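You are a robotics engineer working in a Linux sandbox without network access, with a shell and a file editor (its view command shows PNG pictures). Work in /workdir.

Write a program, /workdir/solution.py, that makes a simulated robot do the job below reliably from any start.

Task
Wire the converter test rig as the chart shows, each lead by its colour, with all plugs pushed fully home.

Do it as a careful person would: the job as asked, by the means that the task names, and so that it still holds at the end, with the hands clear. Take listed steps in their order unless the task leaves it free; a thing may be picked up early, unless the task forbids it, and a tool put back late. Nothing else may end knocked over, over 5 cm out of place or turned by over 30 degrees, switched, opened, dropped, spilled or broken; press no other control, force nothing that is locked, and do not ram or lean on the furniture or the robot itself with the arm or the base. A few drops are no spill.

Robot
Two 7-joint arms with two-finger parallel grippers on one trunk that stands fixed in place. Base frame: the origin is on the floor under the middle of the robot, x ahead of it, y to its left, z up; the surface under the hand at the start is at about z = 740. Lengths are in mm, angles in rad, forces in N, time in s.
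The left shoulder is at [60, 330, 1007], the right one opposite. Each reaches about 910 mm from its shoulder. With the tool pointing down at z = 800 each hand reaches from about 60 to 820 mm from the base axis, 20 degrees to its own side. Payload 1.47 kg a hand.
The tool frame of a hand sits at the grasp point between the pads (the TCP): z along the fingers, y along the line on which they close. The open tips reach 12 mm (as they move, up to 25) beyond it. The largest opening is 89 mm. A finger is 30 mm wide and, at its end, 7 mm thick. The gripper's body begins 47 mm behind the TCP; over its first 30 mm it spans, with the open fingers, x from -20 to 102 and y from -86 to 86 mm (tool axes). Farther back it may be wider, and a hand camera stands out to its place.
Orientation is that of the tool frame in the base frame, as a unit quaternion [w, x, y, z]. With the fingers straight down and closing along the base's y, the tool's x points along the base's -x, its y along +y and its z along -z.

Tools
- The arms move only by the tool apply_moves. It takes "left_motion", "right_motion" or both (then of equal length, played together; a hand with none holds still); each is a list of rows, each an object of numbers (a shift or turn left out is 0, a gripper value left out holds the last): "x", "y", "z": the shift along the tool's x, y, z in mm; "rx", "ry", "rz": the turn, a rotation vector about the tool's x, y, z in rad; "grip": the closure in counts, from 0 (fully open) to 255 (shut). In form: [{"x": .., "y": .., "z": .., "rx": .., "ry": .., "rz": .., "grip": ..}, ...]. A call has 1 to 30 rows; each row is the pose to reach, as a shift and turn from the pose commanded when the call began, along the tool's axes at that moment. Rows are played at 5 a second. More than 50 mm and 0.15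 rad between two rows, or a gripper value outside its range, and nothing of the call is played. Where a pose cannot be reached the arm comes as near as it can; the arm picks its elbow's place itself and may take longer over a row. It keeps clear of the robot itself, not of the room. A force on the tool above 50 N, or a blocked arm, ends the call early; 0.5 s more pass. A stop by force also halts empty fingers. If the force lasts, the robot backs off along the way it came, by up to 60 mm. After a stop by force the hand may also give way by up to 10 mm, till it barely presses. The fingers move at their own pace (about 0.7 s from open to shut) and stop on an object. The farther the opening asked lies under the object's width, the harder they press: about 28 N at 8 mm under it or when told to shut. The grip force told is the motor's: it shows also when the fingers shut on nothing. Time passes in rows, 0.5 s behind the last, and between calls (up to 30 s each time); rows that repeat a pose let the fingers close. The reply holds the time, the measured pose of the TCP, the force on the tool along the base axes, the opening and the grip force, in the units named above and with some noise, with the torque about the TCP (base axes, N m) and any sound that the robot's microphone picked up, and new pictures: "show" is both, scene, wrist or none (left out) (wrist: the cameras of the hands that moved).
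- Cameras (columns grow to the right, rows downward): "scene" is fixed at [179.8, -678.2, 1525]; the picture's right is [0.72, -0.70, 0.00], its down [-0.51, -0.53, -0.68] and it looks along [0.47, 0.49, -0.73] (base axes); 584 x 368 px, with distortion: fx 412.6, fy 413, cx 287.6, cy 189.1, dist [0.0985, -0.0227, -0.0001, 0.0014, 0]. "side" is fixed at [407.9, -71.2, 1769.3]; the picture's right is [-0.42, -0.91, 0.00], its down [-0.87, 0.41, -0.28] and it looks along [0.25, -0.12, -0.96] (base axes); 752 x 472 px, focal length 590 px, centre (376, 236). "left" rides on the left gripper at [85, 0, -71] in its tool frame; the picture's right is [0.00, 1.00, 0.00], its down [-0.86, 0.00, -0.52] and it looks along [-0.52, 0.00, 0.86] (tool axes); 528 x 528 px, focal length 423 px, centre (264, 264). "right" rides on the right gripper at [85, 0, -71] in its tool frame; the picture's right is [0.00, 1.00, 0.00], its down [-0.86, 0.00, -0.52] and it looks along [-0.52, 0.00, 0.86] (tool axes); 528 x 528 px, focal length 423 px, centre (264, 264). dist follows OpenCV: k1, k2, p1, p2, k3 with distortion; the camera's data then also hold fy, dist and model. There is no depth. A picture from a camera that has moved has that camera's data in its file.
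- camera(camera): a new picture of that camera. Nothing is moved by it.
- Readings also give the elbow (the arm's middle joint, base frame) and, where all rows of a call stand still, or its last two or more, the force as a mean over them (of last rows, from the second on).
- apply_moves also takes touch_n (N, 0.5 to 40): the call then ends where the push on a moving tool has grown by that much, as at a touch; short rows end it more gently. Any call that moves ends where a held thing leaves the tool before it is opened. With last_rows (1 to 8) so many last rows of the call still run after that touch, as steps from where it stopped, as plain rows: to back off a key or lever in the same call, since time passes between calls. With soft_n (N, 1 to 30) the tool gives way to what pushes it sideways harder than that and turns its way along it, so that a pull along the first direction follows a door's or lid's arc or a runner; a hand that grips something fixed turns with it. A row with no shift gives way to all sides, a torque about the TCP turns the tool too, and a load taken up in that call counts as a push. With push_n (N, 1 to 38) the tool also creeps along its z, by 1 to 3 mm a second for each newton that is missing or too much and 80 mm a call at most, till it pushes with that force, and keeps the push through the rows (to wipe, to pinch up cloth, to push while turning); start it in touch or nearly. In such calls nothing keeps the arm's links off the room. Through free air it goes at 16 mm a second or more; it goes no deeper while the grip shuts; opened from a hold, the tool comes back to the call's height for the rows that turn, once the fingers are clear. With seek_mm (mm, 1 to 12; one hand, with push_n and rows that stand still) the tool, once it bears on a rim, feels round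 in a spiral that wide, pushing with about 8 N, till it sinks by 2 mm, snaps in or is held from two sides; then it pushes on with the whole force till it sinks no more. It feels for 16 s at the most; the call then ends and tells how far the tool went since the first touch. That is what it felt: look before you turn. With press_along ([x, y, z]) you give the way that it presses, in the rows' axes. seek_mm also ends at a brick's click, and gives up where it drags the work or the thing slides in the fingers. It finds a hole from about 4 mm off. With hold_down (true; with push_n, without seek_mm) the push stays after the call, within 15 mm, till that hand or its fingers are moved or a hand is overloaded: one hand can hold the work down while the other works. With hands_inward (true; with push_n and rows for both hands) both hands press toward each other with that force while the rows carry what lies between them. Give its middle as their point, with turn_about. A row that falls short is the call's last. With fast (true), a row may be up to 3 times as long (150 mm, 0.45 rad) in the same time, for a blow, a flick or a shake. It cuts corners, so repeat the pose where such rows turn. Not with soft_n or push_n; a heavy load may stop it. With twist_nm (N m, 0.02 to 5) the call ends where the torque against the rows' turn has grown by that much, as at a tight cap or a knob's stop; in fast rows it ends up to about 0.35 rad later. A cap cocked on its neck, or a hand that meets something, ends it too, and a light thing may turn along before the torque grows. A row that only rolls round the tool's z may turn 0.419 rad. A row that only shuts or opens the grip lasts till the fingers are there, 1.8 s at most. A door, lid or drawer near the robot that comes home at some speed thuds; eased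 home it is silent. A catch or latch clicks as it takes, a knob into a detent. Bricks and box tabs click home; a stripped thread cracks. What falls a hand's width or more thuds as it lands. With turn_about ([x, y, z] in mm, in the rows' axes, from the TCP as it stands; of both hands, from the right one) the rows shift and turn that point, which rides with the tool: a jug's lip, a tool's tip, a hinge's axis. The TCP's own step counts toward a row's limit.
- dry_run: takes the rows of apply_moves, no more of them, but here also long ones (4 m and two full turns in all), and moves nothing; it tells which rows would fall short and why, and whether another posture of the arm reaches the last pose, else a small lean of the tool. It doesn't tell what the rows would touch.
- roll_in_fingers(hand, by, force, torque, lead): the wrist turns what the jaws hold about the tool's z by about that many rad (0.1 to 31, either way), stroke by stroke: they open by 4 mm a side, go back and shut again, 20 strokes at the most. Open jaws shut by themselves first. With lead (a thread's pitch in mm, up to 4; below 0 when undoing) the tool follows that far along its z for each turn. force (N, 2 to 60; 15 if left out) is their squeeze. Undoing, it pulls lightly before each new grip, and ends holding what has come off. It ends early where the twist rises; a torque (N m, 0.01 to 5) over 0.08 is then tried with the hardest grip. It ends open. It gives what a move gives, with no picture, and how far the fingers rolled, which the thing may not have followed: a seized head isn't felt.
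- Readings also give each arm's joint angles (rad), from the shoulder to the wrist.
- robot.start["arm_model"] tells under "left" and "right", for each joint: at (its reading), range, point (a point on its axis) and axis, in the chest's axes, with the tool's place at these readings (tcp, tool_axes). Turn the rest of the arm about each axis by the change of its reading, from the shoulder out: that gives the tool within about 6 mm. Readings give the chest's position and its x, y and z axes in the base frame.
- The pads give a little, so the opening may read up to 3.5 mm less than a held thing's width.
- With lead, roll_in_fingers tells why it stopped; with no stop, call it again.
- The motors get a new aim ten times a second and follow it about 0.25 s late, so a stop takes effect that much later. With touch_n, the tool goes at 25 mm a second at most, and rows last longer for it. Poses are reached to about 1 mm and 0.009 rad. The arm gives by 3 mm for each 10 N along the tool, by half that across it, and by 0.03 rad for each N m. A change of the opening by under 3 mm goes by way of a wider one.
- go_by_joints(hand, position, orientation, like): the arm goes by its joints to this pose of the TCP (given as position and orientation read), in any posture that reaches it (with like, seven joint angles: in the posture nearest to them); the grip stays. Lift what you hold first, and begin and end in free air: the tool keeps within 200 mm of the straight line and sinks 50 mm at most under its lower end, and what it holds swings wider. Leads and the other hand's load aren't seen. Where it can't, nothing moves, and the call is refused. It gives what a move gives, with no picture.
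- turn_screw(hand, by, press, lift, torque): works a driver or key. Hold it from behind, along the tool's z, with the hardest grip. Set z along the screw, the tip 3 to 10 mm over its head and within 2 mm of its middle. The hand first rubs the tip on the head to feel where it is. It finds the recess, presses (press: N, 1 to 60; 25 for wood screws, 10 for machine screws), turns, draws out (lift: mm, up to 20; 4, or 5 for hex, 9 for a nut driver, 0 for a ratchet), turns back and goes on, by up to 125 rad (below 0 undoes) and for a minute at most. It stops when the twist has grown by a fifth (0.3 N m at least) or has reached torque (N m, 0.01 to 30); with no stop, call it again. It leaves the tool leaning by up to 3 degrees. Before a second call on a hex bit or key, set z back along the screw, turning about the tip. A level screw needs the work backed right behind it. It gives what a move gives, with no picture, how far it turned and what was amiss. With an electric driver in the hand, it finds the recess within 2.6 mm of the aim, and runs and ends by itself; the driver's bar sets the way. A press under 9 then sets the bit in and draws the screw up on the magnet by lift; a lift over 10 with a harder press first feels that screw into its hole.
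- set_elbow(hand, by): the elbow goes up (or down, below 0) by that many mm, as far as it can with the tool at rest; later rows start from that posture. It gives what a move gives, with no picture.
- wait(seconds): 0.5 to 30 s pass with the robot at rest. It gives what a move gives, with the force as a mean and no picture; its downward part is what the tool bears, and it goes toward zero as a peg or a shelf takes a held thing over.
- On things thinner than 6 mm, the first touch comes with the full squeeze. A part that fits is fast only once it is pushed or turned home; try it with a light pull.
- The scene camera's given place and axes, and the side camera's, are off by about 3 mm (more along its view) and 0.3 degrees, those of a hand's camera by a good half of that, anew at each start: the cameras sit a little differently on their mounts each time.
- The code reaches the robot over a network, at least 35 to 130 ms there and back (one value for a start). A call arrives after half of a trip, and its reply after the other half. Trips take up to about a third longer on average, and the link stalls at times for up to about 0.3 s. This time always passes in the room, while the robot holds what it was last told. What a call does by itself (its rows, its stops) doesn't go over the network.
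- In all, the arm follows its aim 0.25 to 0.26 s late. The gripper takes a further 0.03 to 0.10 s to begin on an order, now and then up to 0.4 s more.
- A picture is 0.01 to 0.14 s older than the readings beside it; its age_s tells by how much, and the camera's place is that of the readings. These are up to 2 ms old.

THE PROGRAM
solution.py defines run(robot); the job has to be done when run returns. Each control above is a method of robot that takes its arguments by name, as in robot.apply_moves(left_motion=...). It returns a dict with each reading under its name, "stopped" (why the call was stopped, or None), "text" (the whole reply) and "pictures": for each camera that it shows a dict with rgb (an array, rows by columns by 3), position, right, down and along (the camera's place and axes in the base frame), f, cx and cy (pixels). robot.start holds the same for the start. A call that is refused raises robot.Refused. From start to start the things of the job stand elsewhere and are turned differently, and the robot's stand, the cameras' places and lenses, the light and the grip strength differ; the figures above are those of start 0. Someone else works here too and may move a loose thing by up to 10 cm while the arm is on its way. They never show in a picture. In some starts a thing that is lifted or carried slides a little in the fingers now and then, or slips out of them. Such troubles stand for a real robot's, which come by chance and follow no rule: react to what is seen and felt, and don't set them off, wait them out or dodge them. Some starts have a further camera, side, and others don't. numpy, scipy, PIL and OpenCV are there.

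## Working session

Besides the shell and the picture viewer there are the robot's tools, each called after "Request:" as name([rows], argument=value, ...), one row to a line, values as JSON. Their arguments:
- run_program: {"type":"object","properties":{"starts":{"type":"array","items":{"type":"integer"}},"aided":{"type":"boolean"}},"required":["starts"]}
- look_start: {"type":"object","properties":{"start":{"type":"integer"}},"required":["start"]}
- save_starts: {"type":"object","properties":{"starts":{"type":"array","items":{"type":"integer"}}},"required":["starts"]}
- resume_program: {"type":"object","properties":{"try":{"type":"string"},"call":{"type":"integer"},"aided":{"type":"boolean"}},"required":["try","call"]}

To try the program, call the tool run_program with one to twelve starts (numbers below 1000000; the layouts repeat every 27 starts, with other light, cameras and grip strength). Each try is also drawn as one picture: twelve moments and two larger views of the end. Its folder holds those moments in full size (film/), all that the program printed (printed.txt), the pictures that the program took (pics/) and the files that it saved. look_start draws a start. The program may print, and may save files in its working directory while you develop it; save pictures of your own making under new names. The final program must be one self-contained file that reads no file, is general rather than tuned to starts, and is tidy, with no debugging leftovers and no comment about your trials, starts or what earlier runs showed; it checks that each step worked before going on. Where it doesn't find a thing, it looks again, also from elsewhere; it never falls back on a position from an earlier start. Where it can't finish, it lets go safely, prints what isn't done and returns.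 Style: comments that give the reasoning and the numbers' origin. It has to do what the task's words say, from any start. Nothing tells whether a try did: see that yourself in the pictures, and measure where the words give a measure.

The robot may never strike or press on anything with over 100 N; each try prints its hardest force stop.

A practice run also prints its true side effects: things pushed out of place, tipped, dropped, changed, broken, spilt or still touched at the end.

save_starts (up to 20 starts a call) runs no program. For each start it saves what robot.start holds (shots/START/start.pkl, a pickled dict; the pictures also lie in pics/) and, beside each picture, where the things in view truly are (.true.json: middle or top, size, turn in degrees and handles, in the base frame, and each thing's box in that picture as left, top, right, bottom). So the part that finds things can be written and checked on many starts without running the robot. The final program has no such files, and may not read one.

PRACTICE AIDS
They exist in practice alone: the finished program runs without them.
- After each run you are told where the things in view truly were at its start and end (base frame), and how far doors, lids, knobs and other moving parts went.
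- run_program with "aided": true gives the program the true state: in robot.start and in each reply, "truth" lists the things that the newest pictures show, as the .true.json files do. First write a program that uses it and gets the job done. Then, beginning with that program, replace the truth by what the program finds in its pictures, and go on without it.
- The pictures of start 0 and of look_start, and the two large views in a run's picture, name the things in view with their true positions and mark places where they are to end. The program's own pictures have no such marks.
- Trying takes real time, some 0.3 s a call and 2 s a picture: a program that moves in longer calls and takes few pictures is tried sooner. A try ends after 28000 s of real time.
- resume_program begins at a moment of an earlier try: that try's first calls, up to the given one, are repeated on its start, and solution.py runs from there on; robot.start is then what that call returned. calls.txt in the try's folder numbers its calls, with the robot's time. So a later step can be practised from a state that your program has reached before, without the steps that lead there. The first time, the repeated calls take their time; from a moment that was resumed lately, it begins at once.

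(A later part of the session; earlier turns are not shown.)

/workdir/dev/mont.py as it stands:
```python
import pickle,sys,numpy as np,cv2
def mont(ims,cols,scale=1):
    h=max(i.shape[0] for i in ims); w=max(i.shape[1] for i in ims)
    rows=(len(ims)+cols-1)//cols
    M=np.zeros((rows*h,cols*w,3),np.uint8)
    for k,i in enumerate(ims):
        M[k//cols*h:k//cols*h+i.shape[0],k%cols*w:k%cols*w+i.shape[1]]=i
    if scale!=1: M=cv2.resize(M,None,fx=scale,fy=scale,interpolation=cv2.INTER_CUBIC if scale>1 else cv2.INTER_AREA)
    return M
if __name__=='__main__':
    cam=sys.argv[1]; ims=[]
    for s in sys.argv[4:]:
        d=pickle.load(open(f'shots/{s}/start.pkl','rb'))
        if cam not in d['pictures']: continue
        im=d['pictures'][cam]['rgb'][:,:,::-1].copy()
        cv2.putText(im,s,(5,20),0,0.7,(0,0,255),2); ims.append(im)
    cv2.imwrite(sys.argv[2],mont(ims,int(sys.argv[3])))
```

View /workdir/dev/m2.png

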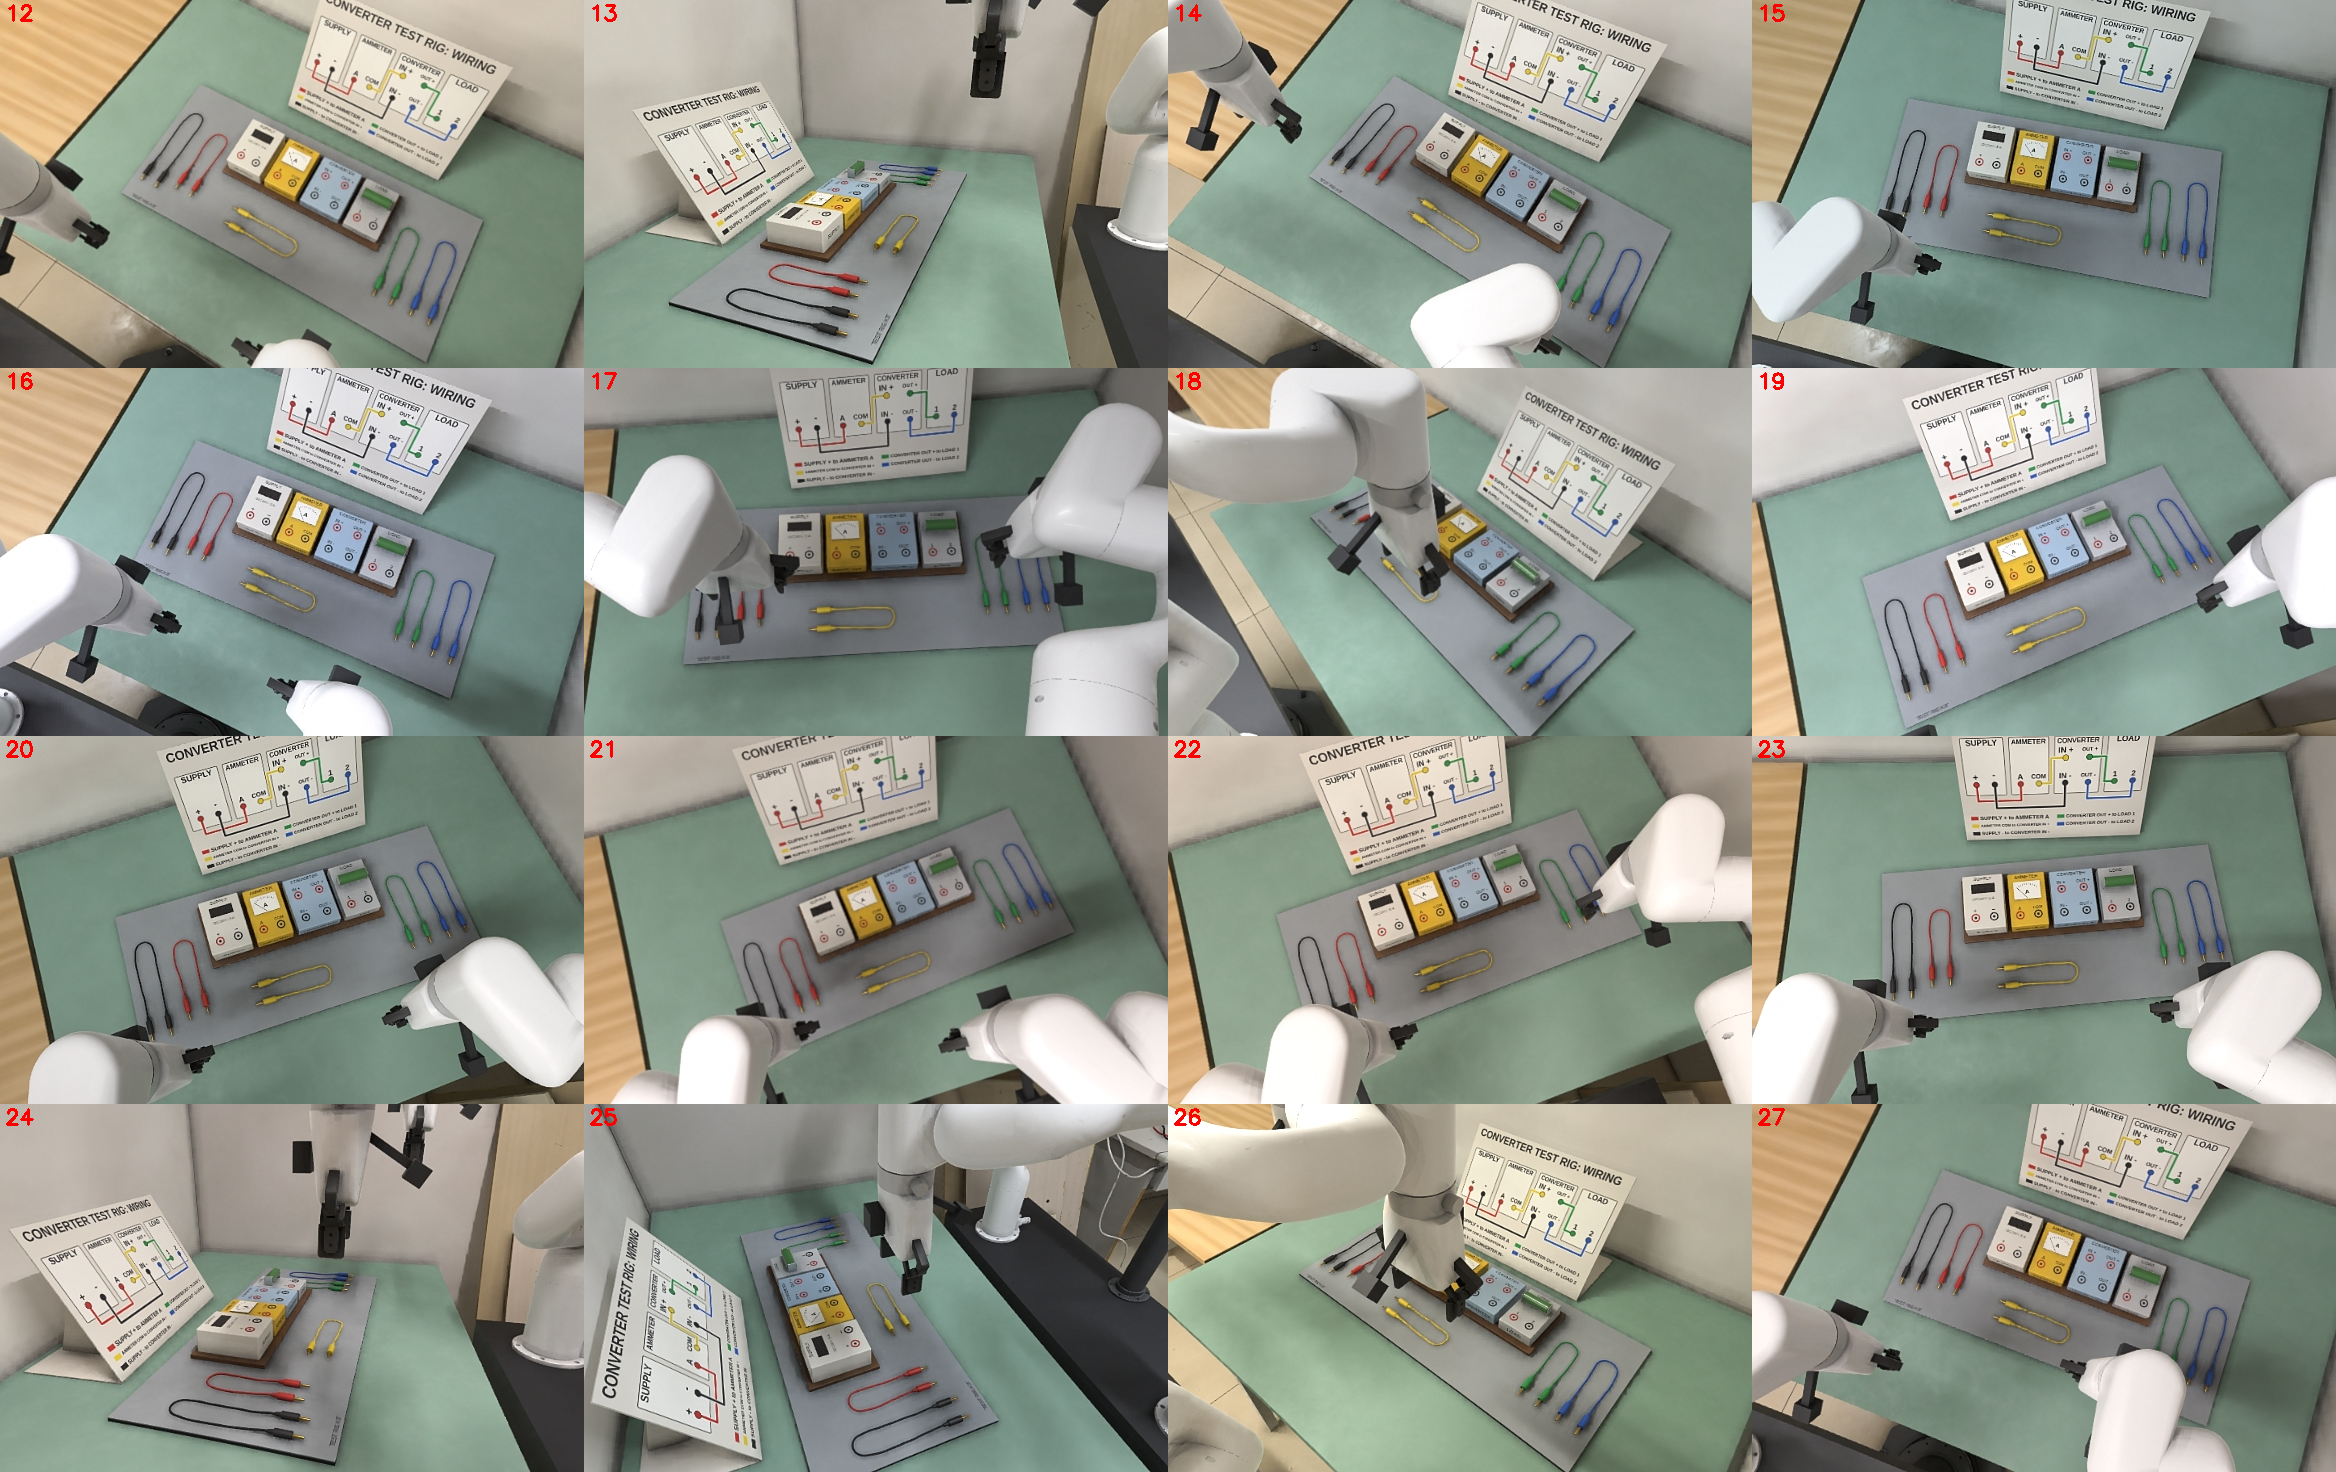

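View /workdir/dev/m1.png

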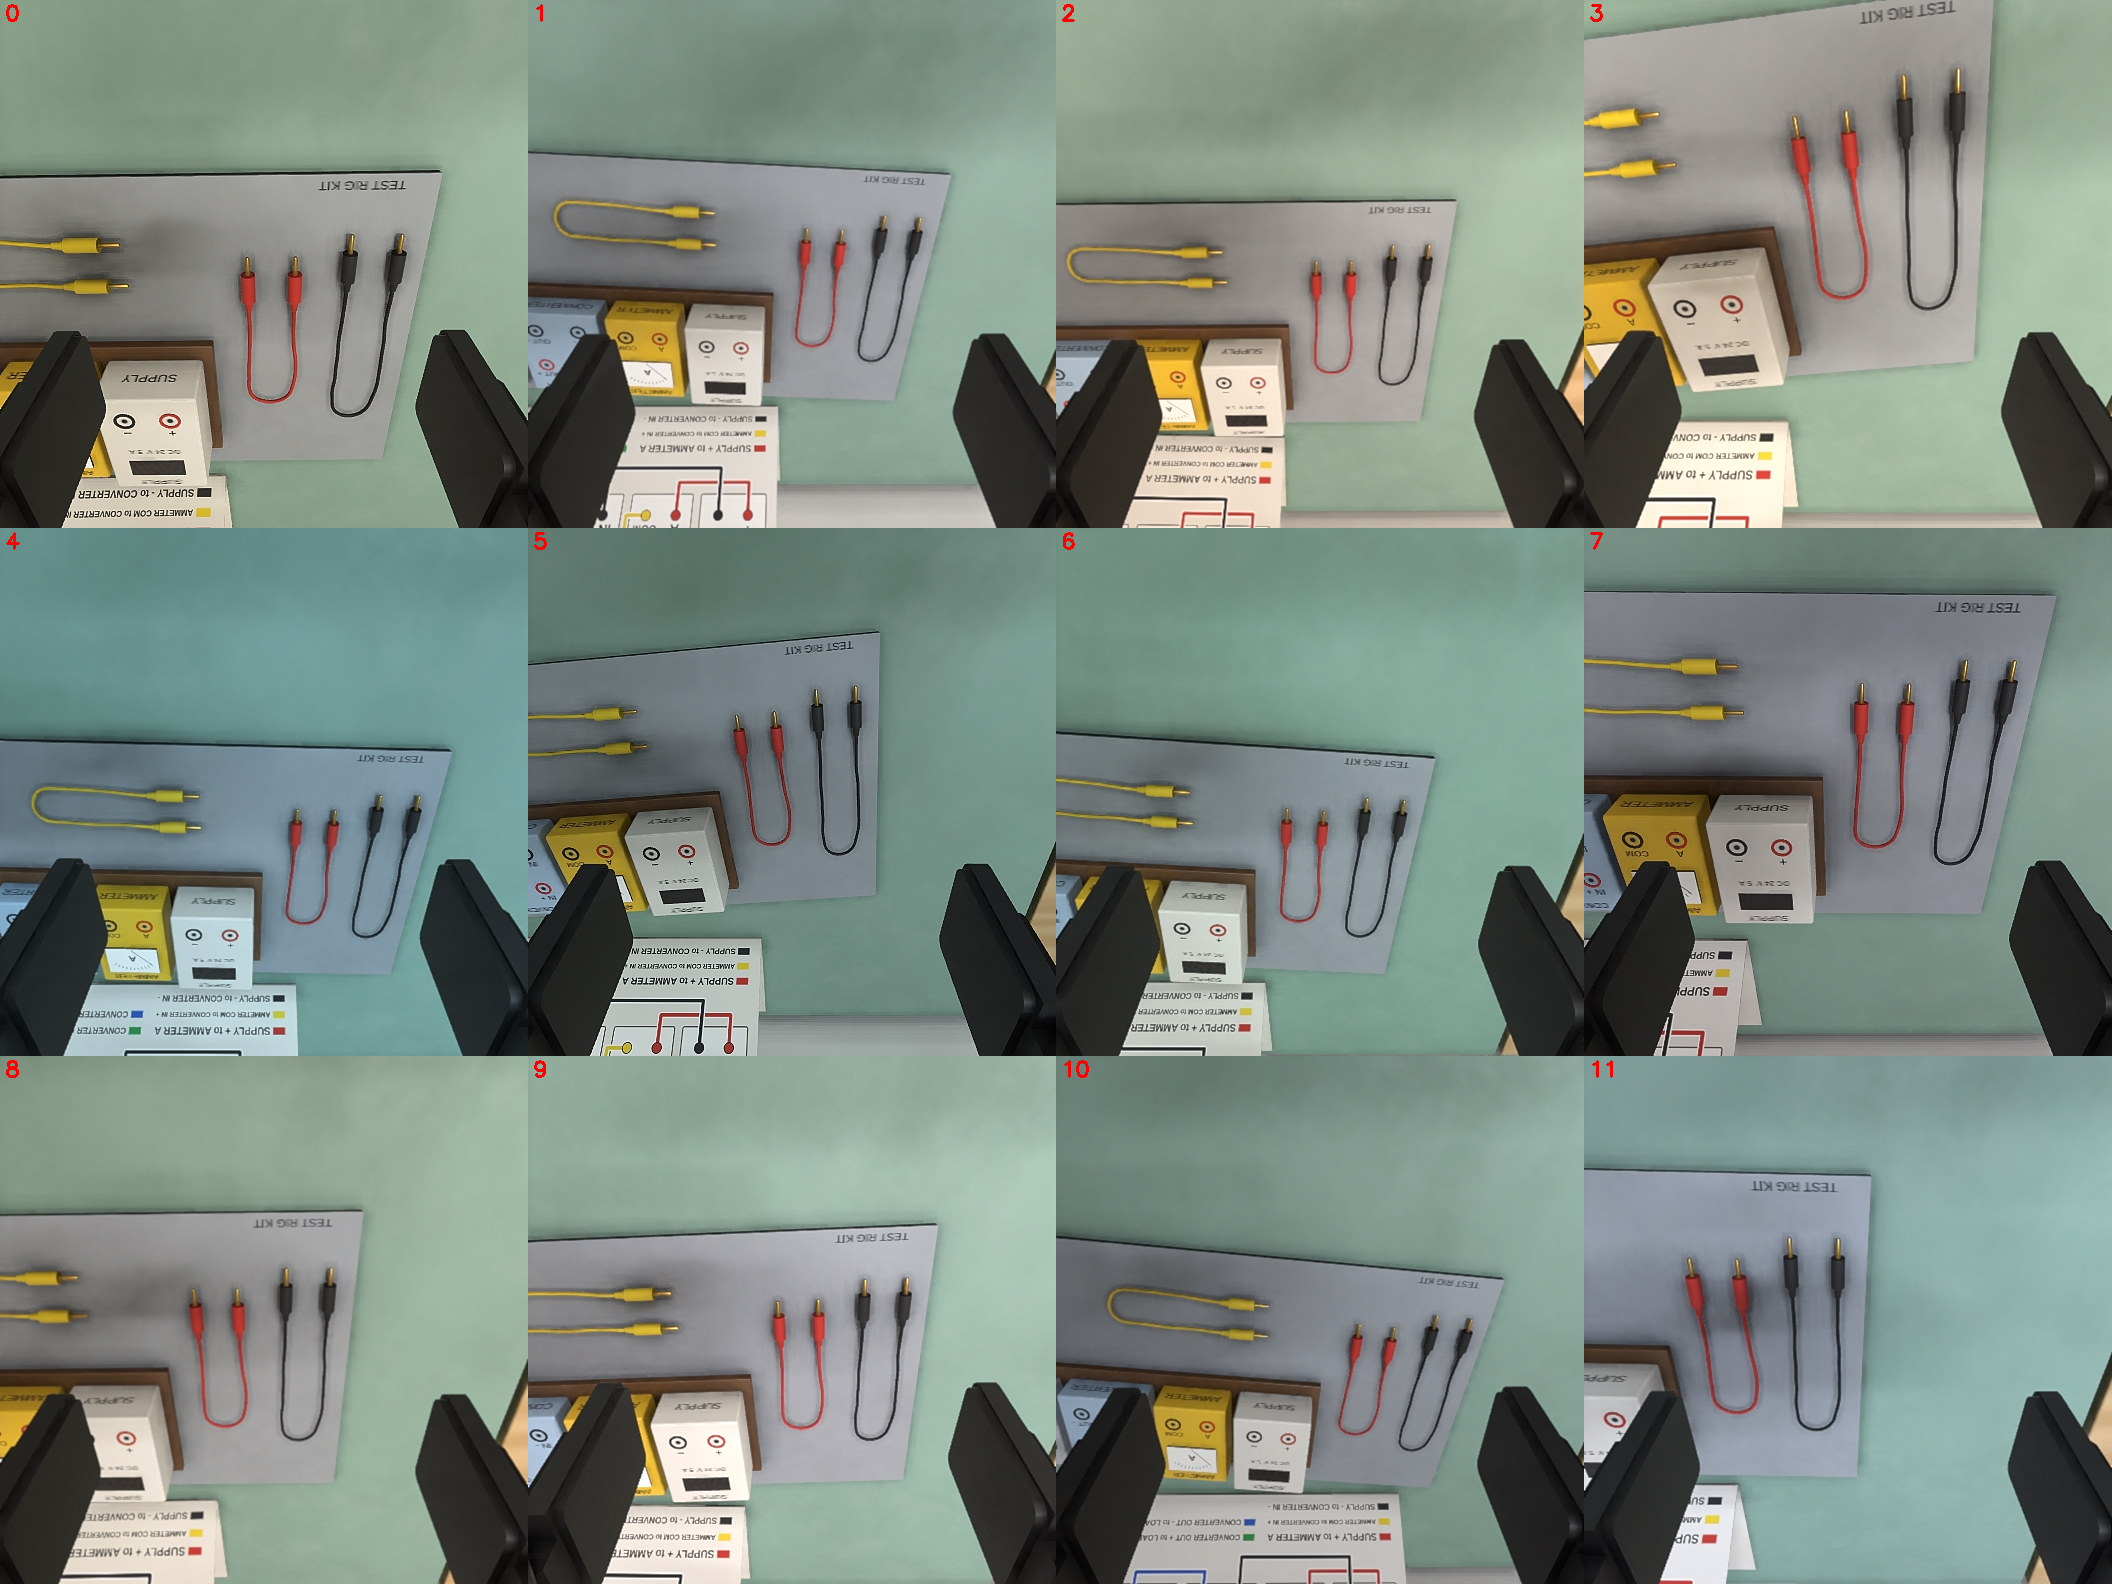

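```bash
cd /workdir; cat > dev/lib0.py <<'E'
import numpy as np, cv2, pickle
from scipy.spatial.transform import Rotation as Rot
np.set_printoptions(precision=2,suppress=True,linewidth=160)
def unit(v):
    v=np.asarray(v,float); return v/np.linalg.norm(v)
def frame(z,x):
    z=unit(z); x=unit(np.asarray(x,float)-z*np.dot(x,z)); return np.column_stack([x,np.cross(z,x),z])
class B:
    def __init__(s,robot):
        s.r=robot; s.last=robot.start; s.log=[]
    def pose(s,h):
        q=s.last[h+'_orientation']
        return np.array(s.last[h+'_position'],float),Rot.from_quat([q[1],q[2],q[3],q[0]]).as_matrix()
    def rows(s,h,p,R,step=40,turn=0.13,grip=None):
        p0,R0=s.pose(h); d=R0.T@(np.asarray(p,float)-p0); w=Rot.from_matrix(R0.T@R).as_rotvec()
        n=int(max(1,np.ceil(np.linalg.norm(d)/step),np.ceil(np.linalg.norm(w)/turn)))
        out=[]
        for i in range(1,n+1):
            r=dict(zip(('x','y','z','rx','ry','rz'),map(float,np.r_[d,w]*i/n)))
            if grip is not None: r['grip']=grip
            out.append(r)
        return out
    def call(s,h,rows,**k):
        s.last=s.r.apply_moves(**{h+'_motion':rows},**k)
        if s.last['stopped']: print('stopped',s.last['stopped'])
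        return s.last
    def go(s,h,p,R,step=40,turn=0.13,grip=None,**k):
        while True:
            rows=s.rows(h,p,R,step,turn,grip)
            s.call(h,rows[:30],**k)
            if len(rows)<=30 or s.last['stopped']: break
        p1,R1=s.pose(h)
        print(h,'go',np.asarray(p),'err',p1-p,round(float(np.linalg.norm(Rot.from_matrix(R1.T@R).as_rotvec())),3),'q',s.last[h+'_joint angles'],'F',s.last[h+'_ft_force'],'w',s.last[h+'_width'])
    def grip(s,h,g):
        s.call(h,[{'grip':g}]*2); print('grip',g,s.last[h+'_width'],s.last[h+'_grip_force'])
    def pic(s,c,tag=''):
        r=s.r.camera(camera=c)
        d=dict(r['pictures'][c]); d['tag']=tag; d['cam']=c; d['truth']=r.get('truth')
        d['state']={k:v for k,v in s.last.items() if k.startswith(('left','right'))}
        s.log.append(d); pickle.dump(s.log,open('log.pkl','wb'))
        s.reply=r
        return d
E
cat > dev/e1.py <<'E'
def run(robot):
    b=B(robot)
    print(robot.start.get('truth'))
    D=frame([0,0,-1],[-1,0,0])
    b.go('left',[420,150,1050],D)
    b.go('right',[500,-200,1000],frame([0,0,-1],[0,1,0]))
    print(b.last['text'])
    b.go('right',[500,-200,1000],frame([0,0,-1],[1,0,0]))
    a=np.radians(31)
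    V=frame([np.sin(a),0,-np.cos(a)],[1,0,0])
    C=np.array([85,0,-71.])
    for y in (-80,-160,-240,-320):
        b.go('right',np.array([660,y,1000])-V@C,V); b.pic('right','top')
    print(b.reply['text'])
    print([k for k in b.reply])
    a=np.radians(65)
    V2=frame([np.sin(a),0,-np.cos(a)],[1,0,0])
    for y in (-280,-130):
        b.go('right',np.array([570,y,980])-V2@C,V2); b.pic('right','obl')
    b.go('right',np.array([570,-460,940])-V@C,V); b.pic('right','plug')
    b.go('right',np.array([520,-460,940])-V@C,V); b.pic('right','plug')
    print(robot.dry_run(right_motion=[{'z':400},{'z':800}]))
    # look at the right hand with the left camera
    Rr=frame([1,0,0],[0,0,1])
    b.go('right',[550,-150,950],Rr)
    Rl=frame([0,-0.856,-0.517],[0,-0.517,0.856])
    Rl=frame([0,-0.856,0.517],[0,0.517,0.856])
    a=np.radians(55)
    Rl=frame([0,-np.sin(a),-np.cos(a)],[0,0,-1])
    b.go('left',[480,150,1050],frame([0,0,-1],[0,1,0]))
    b.go('left',np.array([480,150,975])-Rl@C,Rl)
    for g in (0,128,180,220,255):
        b.grip('right',g); b.pic('left','side%d'%g); b.pic('right','own%d'%g)
    Rr=frame([1,0,0],[0,-1,0])
    b.go('right',[550,-150,950],Rr)
    for g in (255,220,180,128,0):
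        b.grip('right',g); b.pic('left','back%d'%g)
E
cat dev/lib0.py dev/e1.py > solution.py
```

```text
(no output)
```

Request:
run_program(starts=[0], aided=true)

```text
start 0: the program ran to its end; ended at 47 s after 49 calls; force stops 0; side effects: none; picture: runs/003_start0/film.png
truly, at the start (base frame, mm): red patch lead middle [672.0, 57.0, 751.0]; red banana plug middle [579.0, 36.0, 754.0], turned -93.0 degrees; red banana plug middle [578.0, 76.0, 754.0], turned 91.0 degrees; yellow patch lead middle [560.0, -188.0, 751.0]; yellow banana plug middle [539.0, -95.0, 754.0], turned 177.0 degrees; yellow banana plug middle [579.0, -95.0, 754.0], turned 4.0 degrees; black patch lead middle [671.0, 142.0, 750.0]; black banana plug middle [558.0, 121.0, 754.0], turned -90.0 degrees; black banana plug middle [558.0, 161.0, 754.0], turned 91.0 degrees; green patch lead middle [677.0, -463.0, 751.0]; green banana plug middle [583.0, -484.0, 754.0], turned -96.0 degrees; green banana plug middle [583.0, -444.0, 754.0], turned 96.0 degrees; blue patch lead middle [683.0, -548.0, 751.0]; blue banana plug middle [584.0, -569.0, 754.0], turned -91.0 degrees; blue banana plug middle [584.0, -529.0, 754.0], turned -90.0 degrees; test rig kit board middle [660.0, -203.0, 744.0], turned -89.0 degrees
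truly, at the end (base frame, mm): red patch lead middle [672.0, 57.0, 751.0]; red banana plug middle [579.0, 36.0, 754.0], turned -93.0 degrees; red banana plug middle [578.0, 76.0, 754.0], turned 91.0 degrees; yellow patch lead middle [560.0, -188.0, 751.0]; yellow banana plug middle [539.0, -95.0, 754.0], turned 177.0 degrees; yellow banana plug middle [579.0, -95.0, 754.0], turned 4.0 degrees; black patch lead middle [671.0, 142.0, 750.0]; black banana plug middle [558.0, 121.0, 754.0], turned -90.0 degrees; black banana plug middle [558.0, 161.0, 754.0], turned 91.0 degrees; green patch lead middle [677.0, -463.0, 751.0]; green banana plug middle [583.0, -484.0, 754.0], turned -96.0 degrees; green banana plug middle [583.0, -444.0, 754.0], turned 96.0 degrees; blue patch lead middle [683.0, -548.0, 751.0]; blue banana plug middle [584.0, -569.0, 754.0], turned -91.0 degrees; blue banana plug middle [584.0, -529.0, 754.0], turned -90.0 degrees; test rig kit board middle [660.0, -203.0, 744.0], turned -89.0 degrees
48.0, 760.0]}, {'name': 'yellow banana plug', 'centre': [579.0, -95.0, 754.0], 'size': [12.0, 12.0, 55.0], 'yaw': 4.0, 'tilt': 90, 'foot_top_z': [748.0, 760.0]}, {'name': 'black patch lead', 'centre': [671.0, 142.0, 750.0], 'corners': [[583.0, 121.0, 754.0], [747.0, 128.0, 750.0], [747.0, 152.0, 750.0], [583.0, 161.0, 754.0]], 'top_z': 754.0}, {'name': 'black banana plug', 'centre': [558.0, 121.0, 754.0], 'size': [12.0, 12.0, 55.0], 'yaw': -90.0, 'tilt': 90, 'foot_top_z': [748.0, 760.0]}, {'name': 'black banana plug', 'centre': [558.0, 161.0, 754.0], 'size': [12.0, 12.0, 55.0], 'yaw': 91.0, 'tilt': 90, 'foot_top_z': [748.0, 760.0]}, {'name': 'green patch lead', 'centre': [677.0, -463.0, 751.0], 'corners': [[609.0, -484.0, 754.0], [731.0, -475.0, 750.0], [733.0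, -447.0, 750.0], [609.0, -444.0, 754.0]], 'top_z': 754.0}, {'name': 'green banana plug', 'centre': [583.0, -484.0, 754.0], 'size': [12.0, 12.0, 55.0], 'yaw': -96.0, 'tilt': 90, 'foot_top_z': [748.0, 760.0]}, {'name': 'green banana plug', 'centre': [583.0, -444.0, 754.0], 'size': [12.0, 12.0, 55.0], 'yaw': 96.0, 'tilt': 90, 'foot_top_z': [748.0, 760.0]}, {'name': 'blue patch lead', 'centre': [683.0, -548.0, 751.0], 'corners': [[610.0, -569.0, 754.0], [743.0, -559.0, 750.0], [743.0, -530.0, 750.0], [609.0, -529.0, 754.0]], 'top_z': 754.0}, {'name': 'blue banana plug', 'centre': [584.0, -569.0, 754.0], 'size': [12.0, 12.0, 55.0], 'yaw': -91.0, 'tilt': 90, 'foot_top_z': [748.0, 760.0]}, {'name': 'blue banana plug', 'centre': [584.0, -529.0, 754.0], 'size': [12.0, 12.0, 55.0], 'yaw': -90.0, 'tilt': 90, 'foot_top_z': [748.0, 760.0]}, {'name': 'test rig kit board', 'centre': [660.0, -203.0, 744.0], 'size': [780.0, 350.0, 8.0], 'yaw': -89.0, 'tilt': 0, 'foot_top_z': [740.0, 748.0]}], 'pictures': {}}
right go [ 550 -150  950] err [-2.4 -2.1 -1.1] 0.003 q [0.309, 0.667, 0.346, 2.464, 0.572, -1.653, -0.197] F [-0.6, 0.3, 0.1] w 88.7
left go [ 480  150 1050] err [-8.5  0.6 -1.3] 0.254 q [2.896, -1.761, -0.513, 1.772, -1.597, 2.637, -3.058] F [-0.4, -0.8, 0.0] w 88.6
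left go [ 480.     43.09 1003.9 ] err [ -7.9  104.01  43.  ] 0.977 q [2.896, -1.77, -0.515, 1.777, -1.599, 2.623, -3.058] F [-0.1, -0.4, -0.2] w 88.6
grip 0 88.7 0.1
grip 128 44.3 0.1
grip 180 26.5 0.0
grip 220 12.4 0.1
grip 255 0.1 23.2
right go [ 550 -150  950] err [-0.2  1.8 -0.7] 0.009 q [0.304, 0.679, 0.353, 2.45, 0.562, -1.658, 1.36] F [0.2, 0.1, 0.1] w 0.1
grip 255 0.1 23.2
grip 220 11.9 0.0
grip 180 26.2 0.1
grip 128 44.2 0.0
grip 0 89.0 0.1
```

```bash
cd /workdir; ls runs/003_start0 runs/003_start0/pics; cut -c1-330 runs/003_start0/printed.txt | head -70; cat > dev/show.py <<'E'
import pickle,sys,cv2
sys.path.insert(0,'dev')
from mont import mont
L=pickle.load(open(sys.argv[1]+'/log.pkl','rb'))
cols=int(sys.argv[2]); sc=float(sys.argv[3])
idx=[int(a) for a in sys.argv[4:]] or range(len(L))
ims=[]
for i in idx:
    im=L[i]['rgb'][:,:,::-1].copy(); cv2.putText(im,f"{i} {L[i]['tag']}",(5,20),0,0.7,(0,0,255),2); ims.append(im)
cv2.imwrite('dev/m1.png',mont(ims,cols,sc))
E
python3 dev/show.py runs/003_start0 4 0.8 0 1 2 3 4 5 6 7
```

```text
runs/003_start0:
calls.txt
film
film.png
log.pkl
pics
printed.txt
solution.py

runs/003_start0/pics:
000_left.json
000_left.png
000_right.json
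000_right.png
000_scene.json
000_scene.png
000_side.json
000_side.png
006_right.json
006_right.png
008_right.json
008_right.png
011_right.json
011_right.png
013_right.json
013_right.png
015_right.json
015_right.png
018_right.json
018_right.png
020_right.json
020_right.png
022_right.json
022_right.png
030_left.json
030_left.png
031_right.json
031_right.png
033_left.json
033_left.png
034_right.json
034_right.png
036_left.json
036_left.png
037_right.json
037_right.png
039_left.json
039_left.png
040_right.json
040_right.png
043_left.json
043_left.png
044_right.json
044_right.png
048_left.json
048_left.png
050_left.json
050_left.png
052_left.json
052_left.png
054_left.json
054_left.png
057_left.json
057_left.png
[{'name': 'red patch lead', 'centre': [672.0, 57.0, 751.0], 'corners': [[604.0, 36.0, 754.0], [724.0, 40.0, 750.0], [722.0, 72.0, 750.0], [604.0, 76.0, 754.0]], 'top_z': 754.0}, {'name': 'red banana plug', 'centre': [579.0, 36.0, 754.0], 'size': [12.0, 12.0, 55.0], 'yaw': -93.0, 'tilt': 90, 'foot_top_z': [748.0, 760.0]}, {'name'
left go [ 420  150 1050] err [-1.7  2.3 -0.6] 0.003 q [0.353, -0.272, 0.094, 2.084, 0.028, 1.326, -2.707] F [-0.5, 0.0, 0.1] w 88.6
right go [ 500 -200 1000] err [1.  0.1 1.4] 0.006 q [1.117, -0.072, -0.806, 1.997, -0.059, 1.201, -1.234] F [1.1, 0.3, -0.8] w 88.7
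time_s: 4.5
left_position: [418.0, 152.2, 1050.4]
left_orientation: [0.0, 0.001, 1.0, 0.0]
left_ft_force: [-0.1, 0.6, 1.1]
left_ft_torque: [-0.02, -0.04, 0.04]
left_width: 88.6
left_grip_force: 0.0
left_joint angles: [0.353, -0.271, 0.096, 2.08, 0.026, 1.332, -2.705]
left_elbow: [33.7, 336.3, 1303.5]
right_position: [501.0, -199.9, 1001.4]
right_orientation: [0.001, 0.708, 0.707, -0.003]
right_ft_force: [1.1, 0.3, -0.8]
right_ft_torque: [0.03, 0.0, 0.0]
right_width: 88.7
right_grip_force: 0.0
right_joint angles: [1.117, -0.072, -0.806, 1.997, -0.059, 1.201, -1.234]
right_elbow: [101.5, -331.4, 1302.0]
right joints allow a turn about the tool's z of: [4.189, -2.618]
chest position: [-0.3, -0.0, 1007.0]
chest axes: [[1.0, 0.0, 0.0001], [0.0, 1.0, 0.0001], [-0.0001, -0.0001, 1.0]]
right go [ 500 -200 1000] err [-0.7 -0.3 -1. ] 0.008 q [0.981, -0.08, -0.675, 2.019, -0.049, 1.18, 0.323] F [-1.0, 0.8, 0.1] w 88.7
right go [623.71 -80.   895.36] err [ 2.79 -0.6  -0.46] 0.008 q [1.117, 0.415, -0.696, 2.046, 0.009, 0.295, 0.525] F [0.5, 0.3, 0.0] w 88.7
right go [ 623.71 -160.    895.36] err [-2.61  1.    0.84] 0.005 q [1.019, 0.293, -0.709, 2.203, -0.021, 0.204, 0.396] F [0.2, -0.3, -0.1] w 88.7
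right go [ 623.71 -240.    895.36] err [-2.91  0.4   1.24] 0.003 q [0.801, 0.208, -0.625, 2.29, 0.052, 0.15, 0.168] F [-0.2, -0.1, -0.8] w 88.7
right go [ 623.71 -320.    895.36] err [ 1.19  0.3  -1.56] 0.003 q [0.485, 0.187, -0.436, 2.302, 0.281, 0.133, -0.19] F [-0.2, -0.9, 0.7] w 88.7
taken
['stopped', 'text', 'taken', 'truth', 'pictures']
right go [ 598.43 -280.    872.96] err [ 1.27 -1.6   0.64] 0.003 q [-0.059, 0.49, 0.255, 2.571, 0.229, -1.063, -0.148] F [-0.6, -0.5, -0.2] w 88.7
right go [ 598.43 -130.    872.96] err [ 0.37 -0.1   0.64] 0.002 q [0.326, 0.604, 0.351, 2.316, 0.756, -1.061, -0.347] F [0.4, -0.5, -0.2] w 88.7
right go [ 533.71 -460.    835.36] err [0.49 2.3  0.24] 0.003 q [-1.361, 0.284, 0.908, 2.524, -0.78, -0.056, 0.258] F [-0.9, 0.3, -0.3] w 88.7
right go [ 483.71 -460.    835.36] err [ 1.69 -0.9   0.34] 0.006 q [-1.833, 0.251, 1.281, 2.67, -0.833, -0.079, 0.234] F [-0.2, 1.0, -0.5] w 88.7
{'stopped': None, 'text': 'right hand would fall short: row 2 (row 2: joint 2 at its end (1 is at the shoulder); short by 312.0 mm and 0.0 rad; no clear posture reaches the last pose from here)', 'right hand would fall short': 'row 2 (row 2: joint 2 at its end (1 is at the shoulder); short by 312.0 mm and 0.0 rad; no clear postu
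right go [ 550 -150  950] err [-2.4 -2.1 -1.1] 0.003 q [0.309, 0.667, 0.346, 2.464, 0.572, -1.653, -0.197] F [-0.6, 0.3, 0.1] w 88.7
left go [ 480  150 1050] err [-8.5  0.6 -1.3] 0.254 q [2.896, -1.761, -0.513, 1.772, -1.597, 2.637, -3.058] F [-0.4, -0.8, 0.0] w 88.6
left go [ 480.     43.09 1003.9 ] err [ -7.9  104.01  43.  ] 0.977 q [2.896, -1.77, -0.515, 1.777, -1.599, 2.623, -3.058] F [-0.1, -0.4, -0.2] w 88.6
grip 0 88.7 0.1
grip 128 44.3 0.1
grip 180 26.5 0.0
grip 220 12.4 0.1
grip 255 0.1 23.2
right go [ 550 -150  950] err [-0.2  1.8 -0.7] 0.009 q [0.304, 0.679, 0.353, 2.45, 0.562, -1.658, 1.36] F [0.2, 0.1, 0.1] w 0.1
grip 255 0.1 23.2
grip 220 11.9 0.0
grip 180 26.2 0.1
grip 128 44.2 0.0
grip 0 89.0 0.1
```

View /workdir/dev/m1.png

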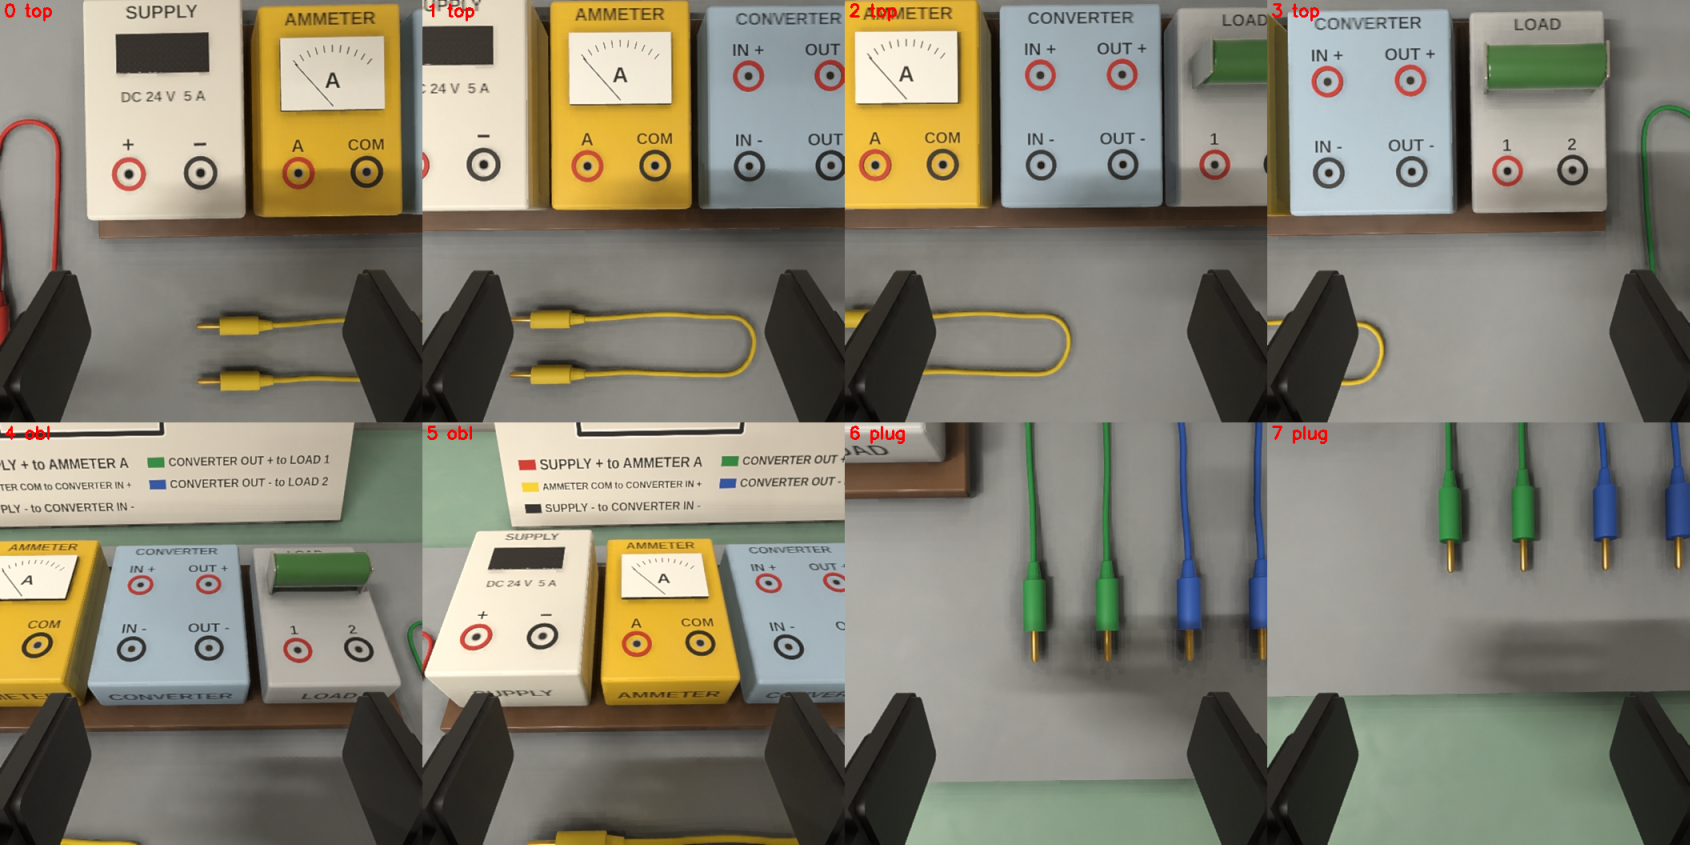

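```bash
cd /workdir; python3 dev/show.py runs/003_start0 4 0.8 8 14 16 15 18 19 22 17
```

```text
(no output)
```

View /workdir/dev/m1.png

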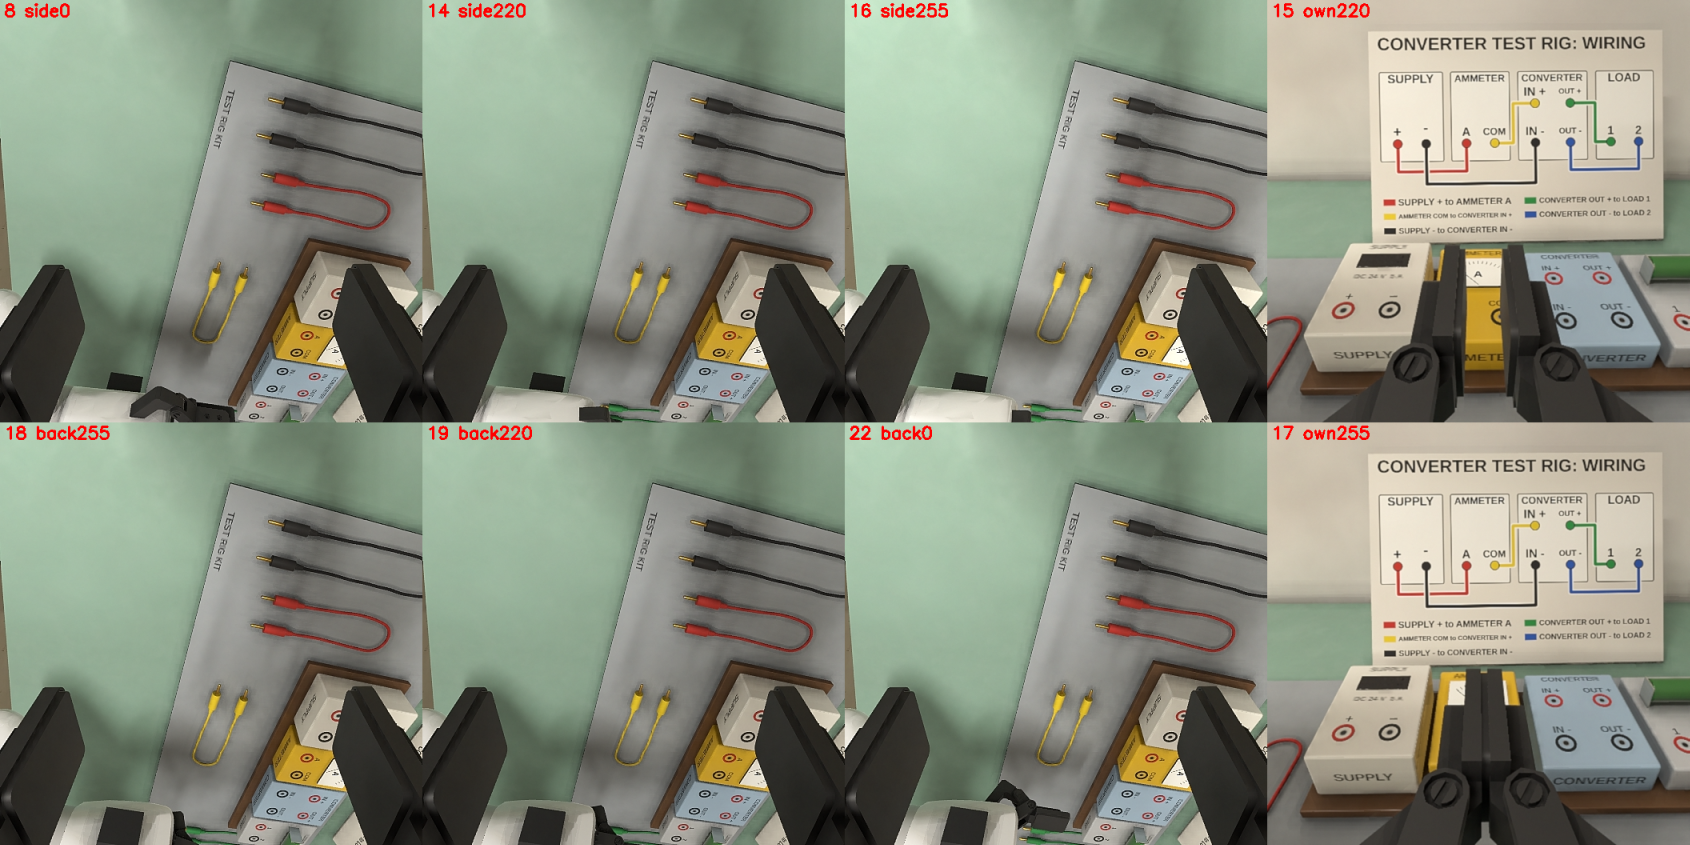

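```bash
cd /workdir; cat > dev/kin.py <<'E'
import numpy as np
from scipy.spatial.transform import Rotation as Rot
def rodrigues(a,t):
    K=np.array([[0,-a[2],a[1]],[a[2],0,-a[0]],[-a[1],a[0],0]])
    return np.eye(3)+np.sin(t)*K+(1-np.cos(t))*K@K
class Kin:
    def __init__(s,start,h):
        m=start['arm_model'][h]; A=np.array(start['chest axes'],float).T; o=np.array(start['chest position'],float)
        s.at=np.array(m['at']); s.lo,s.hi=np.array(m['range']).T
        s.pt=np.array(m['point'])@A.T+o; ax=np.array(m['axis'])@A.T; s.ax=ax/np.linalg.norm(ax,axis=1)[:,None]
        s.tcp=A@np.array(m['tcp'])+o; s.R=Rot.from_matrix(A@np.array(m['tool_axes']).T).as_matrix()
    def fk(s,q):
        R=np.eye(3); t=np.zeros(3); P=[];X=[]
        for i in range(7):
            P.append(R@s.pt[i]+t); X.append(R@s.ax[i])
            Q=rodrigues(s.ax[i],q[i]-s.at[i]); t=t+R@(s.pt[i]-Q@s.pt[i]); R=R@Q
        return R@s.tcp+t,R@s.R,np.array(P),np.array(X)
    def ik(s,p,R,q,it=60,margin=0.02,pull=0.0):
        q=np.array(q,float); mid=(s.lo+s.hi)/2
        for _ in range(it):
            p0,R0,P,X=s.fk(q)
            e=np.r_[(p-p0)/200,Rot.from_matrix(R@R0.T).as_rotvec()]
            err=np.linalg.norm(e)
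            if err<1e-3: break
            J=np.vstack([np.cross(X,p0-P).T/200,X.T])
            w=np.ones(7)
            for k in range(3):
                Jw=J*w
                dq=w*(Jw.T@np.linalg.solve(Jw@Jw.T+1e-3*np.eye(6),e))
                bad=((q+dq>s.hi-margin)&(dq>0)&(q>s.hi-margin-1e-3))|((q+dq<s.lo+margin)&(dq<0)&(q<s.lo+margin+1e-3))
                if not bad.any(): break
                w[bad]=0
            dq*=min(1,0.4/np.abs(dq).max())
            q=np.clip(q+dq,s.lo+margin,s.hi-margin)
        return q,err
E
cat > dev/tri.py <<'E'
import pickle,numpy as np,cv2
np.set_printoptions(precision=2,suppress=True,linewidth=160)
L=pickle.load(open('runs/003_start0/log.pkl','rb'))
def ray(c,u,v):
    d=c['along']+c['right']*(u-c['cx'])/c['f']+c['down']*(v-c['cy'])/c['f']; return d/np.linalg.norm(d)
obs={'S+':[(0,128,174),(5,54,214)],'S-':[(0,200,173),(1,61,164),(5,120,214)],'A':[(0,298,173),(1,165,166),(2,30,164),(5,214,221)],'COM':[(0,366,172),(1,233,165),(2,98,164),(4,37,222),(5,278,220)],
'IN+':[(1,326,76),(2,196,75),(3,60,81),(4,140,162),(5,346,160)],'IN-':[(1,327,165),(2,197,165),(3,61,173),(4,131,227),(5,367,225)],'OUT+':[(2,278,74),(3,143,80),(4,208,161)],'OUT-':[(2,279,164),(3,144,172),(4,208,226)],'L1':[(2,370,164),(3,240,171),(4,297,228)],'L2':[(3,305,170),(4,359,227)]}
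out={}
for k,o in obs.items():
    A=np.zeros((3,3));b=np.zeros(3);pts=[]
    for i,u,v in o:
        u/=.8;v/=.8; g=cv2.cvtColor(L[i]['rgb'],cv2.COLOR_RGB2GRAY).astype(float)
        for _ in range(4):
            yy,xx=np.mgrid[int(v)-6:int(v)+8,int(u)-6:int(u)+8]; p=g[yy,xx]; m=np.hypot(xx-u,yy-v)<6.5
            w=np.clip(p[m].min()+0.5*(p[m].max()-p[m].min())-p,0,None)*m
            u,v=(w*xx).sum()/w.sum(),(w*yy).sum()/w.sum()
        d=ray(L[i],u+.5,v+.5); M=np.eye(3)-np.outer(d,d); A+=M;b+=M@L[i]['position'];pts.append((M,L[i]['position']))
    X=np.linalg.solve(A,b); out[k]=X
    print(k,X,[round(float(np.linalg.norm(M@(X-c))),2) for M,c in pts])
a=np.radians(0.6);R=np.array([[np.cos(a),np.sin(a),0],[-np.sin(a),np.cos(a),0],[0,0,1]])
for k,X in out.items(): print(k,R@(X-[660,-203,748]))
from scipy.spatial.transform import Rotation as Rot
for d in L[:8]:
    q=d['state']['right_orientation'];T=Rot.from_quat([*q[1:],q[0]]).as_matrix()
    print(T.T@(d['position']-d['state']['right_position']),(T.T@d['along']).round(4)*100,(T.T@d['right'])*100,d['f'])
E
python3 dev/tri.py; python3 - <<'E'
import pickle,cv2,sys
L=pickle.load(open('/workdir/runs/003_start0/log.pkl','rb'))
a=cv2.resize(L[6]['rgb'][150:320,200:370,::-1],None,fx=4,fy=4,interpolation=cv2.INTER_CUBIC)
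b=cv2.resize(L[0]['rgb'][130:300,120:290,::-1],None,fx=4,fy=4,interpolation=cv2.INTER_CUBIC)
import numpy as np
cv2.imwrite('/workdir/dev/m1.png',np.hstack([a,b]))
E
```

```text
S+ [682.72 -34.12 809.65] [0.11, 0.11]
S- [683.27 -74.21 809.68] [0.17, 0.1, 0.21]
A [ 683.71 -131.25  800.31] [0.18, 0.36, 0.29, 0.27]
COM [ 684.26 -171.29  799.86] [0.26, 0.35, 0.4, 0.31, 0.2]
IN+ [ 739.94 -228.6   793.65] [0.45, 0.24, 0.36, 0.25, 0.12]
IN- [ 684.83 -229.28  793.86] [0.47, 0.22, 0.41, 0.22, 0.2]
OUT+ [ 740.49 -278.66  793.45] [0.22, 0.23, 0.16]
OUT- [ 685.27 -279.34  793.81] [0.23, 0.24, 0.15]
L1 [ 685.93 -337.46  789.84] [0.22, 0.27, 0.12]
L2 [ 686.08 -377.3   790.6 ] [0.1, 0.1]
S+ [ 24.49 168.63  61.65]
S- [ 24.62 128.54  61.68]
A [24.46 71.5  52.31]
COM [24.59 31.45 51.86]
IN+ [ 79.67 -26.44  45.65]
IN- [ 24.56 -26.54  45.86]
OUT+ [ 79.7  -76.5   45.45]
OUT- [ 24.46 -76.6   45.81]
L1 [  24.53 -134.72   41.84]
L2 [  24.25 -174.56   42.6 ]
[ 84.93  -0.16 -70.61] [-51.81  -0.07  85.54] [  0.   100.     0.08] 422.6
[ 85.22  -0.07 -70.4 ] [-51.75  -0.12  85.57] [  0.02 100.     0.16] 422.6
[ 84.88  -1.19 -70.61] [-51.78  -0.16  85.55] [  0.18 100.     0.29] 422.6
[ 85.13   0.18 -70.45] [-51.79  -0.27  85.55] [ -0.36 100.     0.1 ] 422.6
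[ 85.1   -0.28 -70.38] [-51.85  -0.16  85.51] [ -0.01 100.     0.18] 422.6
[ 85.14  -0.57 -70.51] [-51.88  -0.26  85.49] [ -0.11 100.     0.24] 422.6
[ 85.13  -0.19 -70.45] [-51.69  -0.15  85.6 ] [ -0.17 100.     0.07] 422.6
[ 84.72  -0.25 -70.85] [-51.62  -0.04  85.65] [  0.09 100.     0.11] 422.6
```

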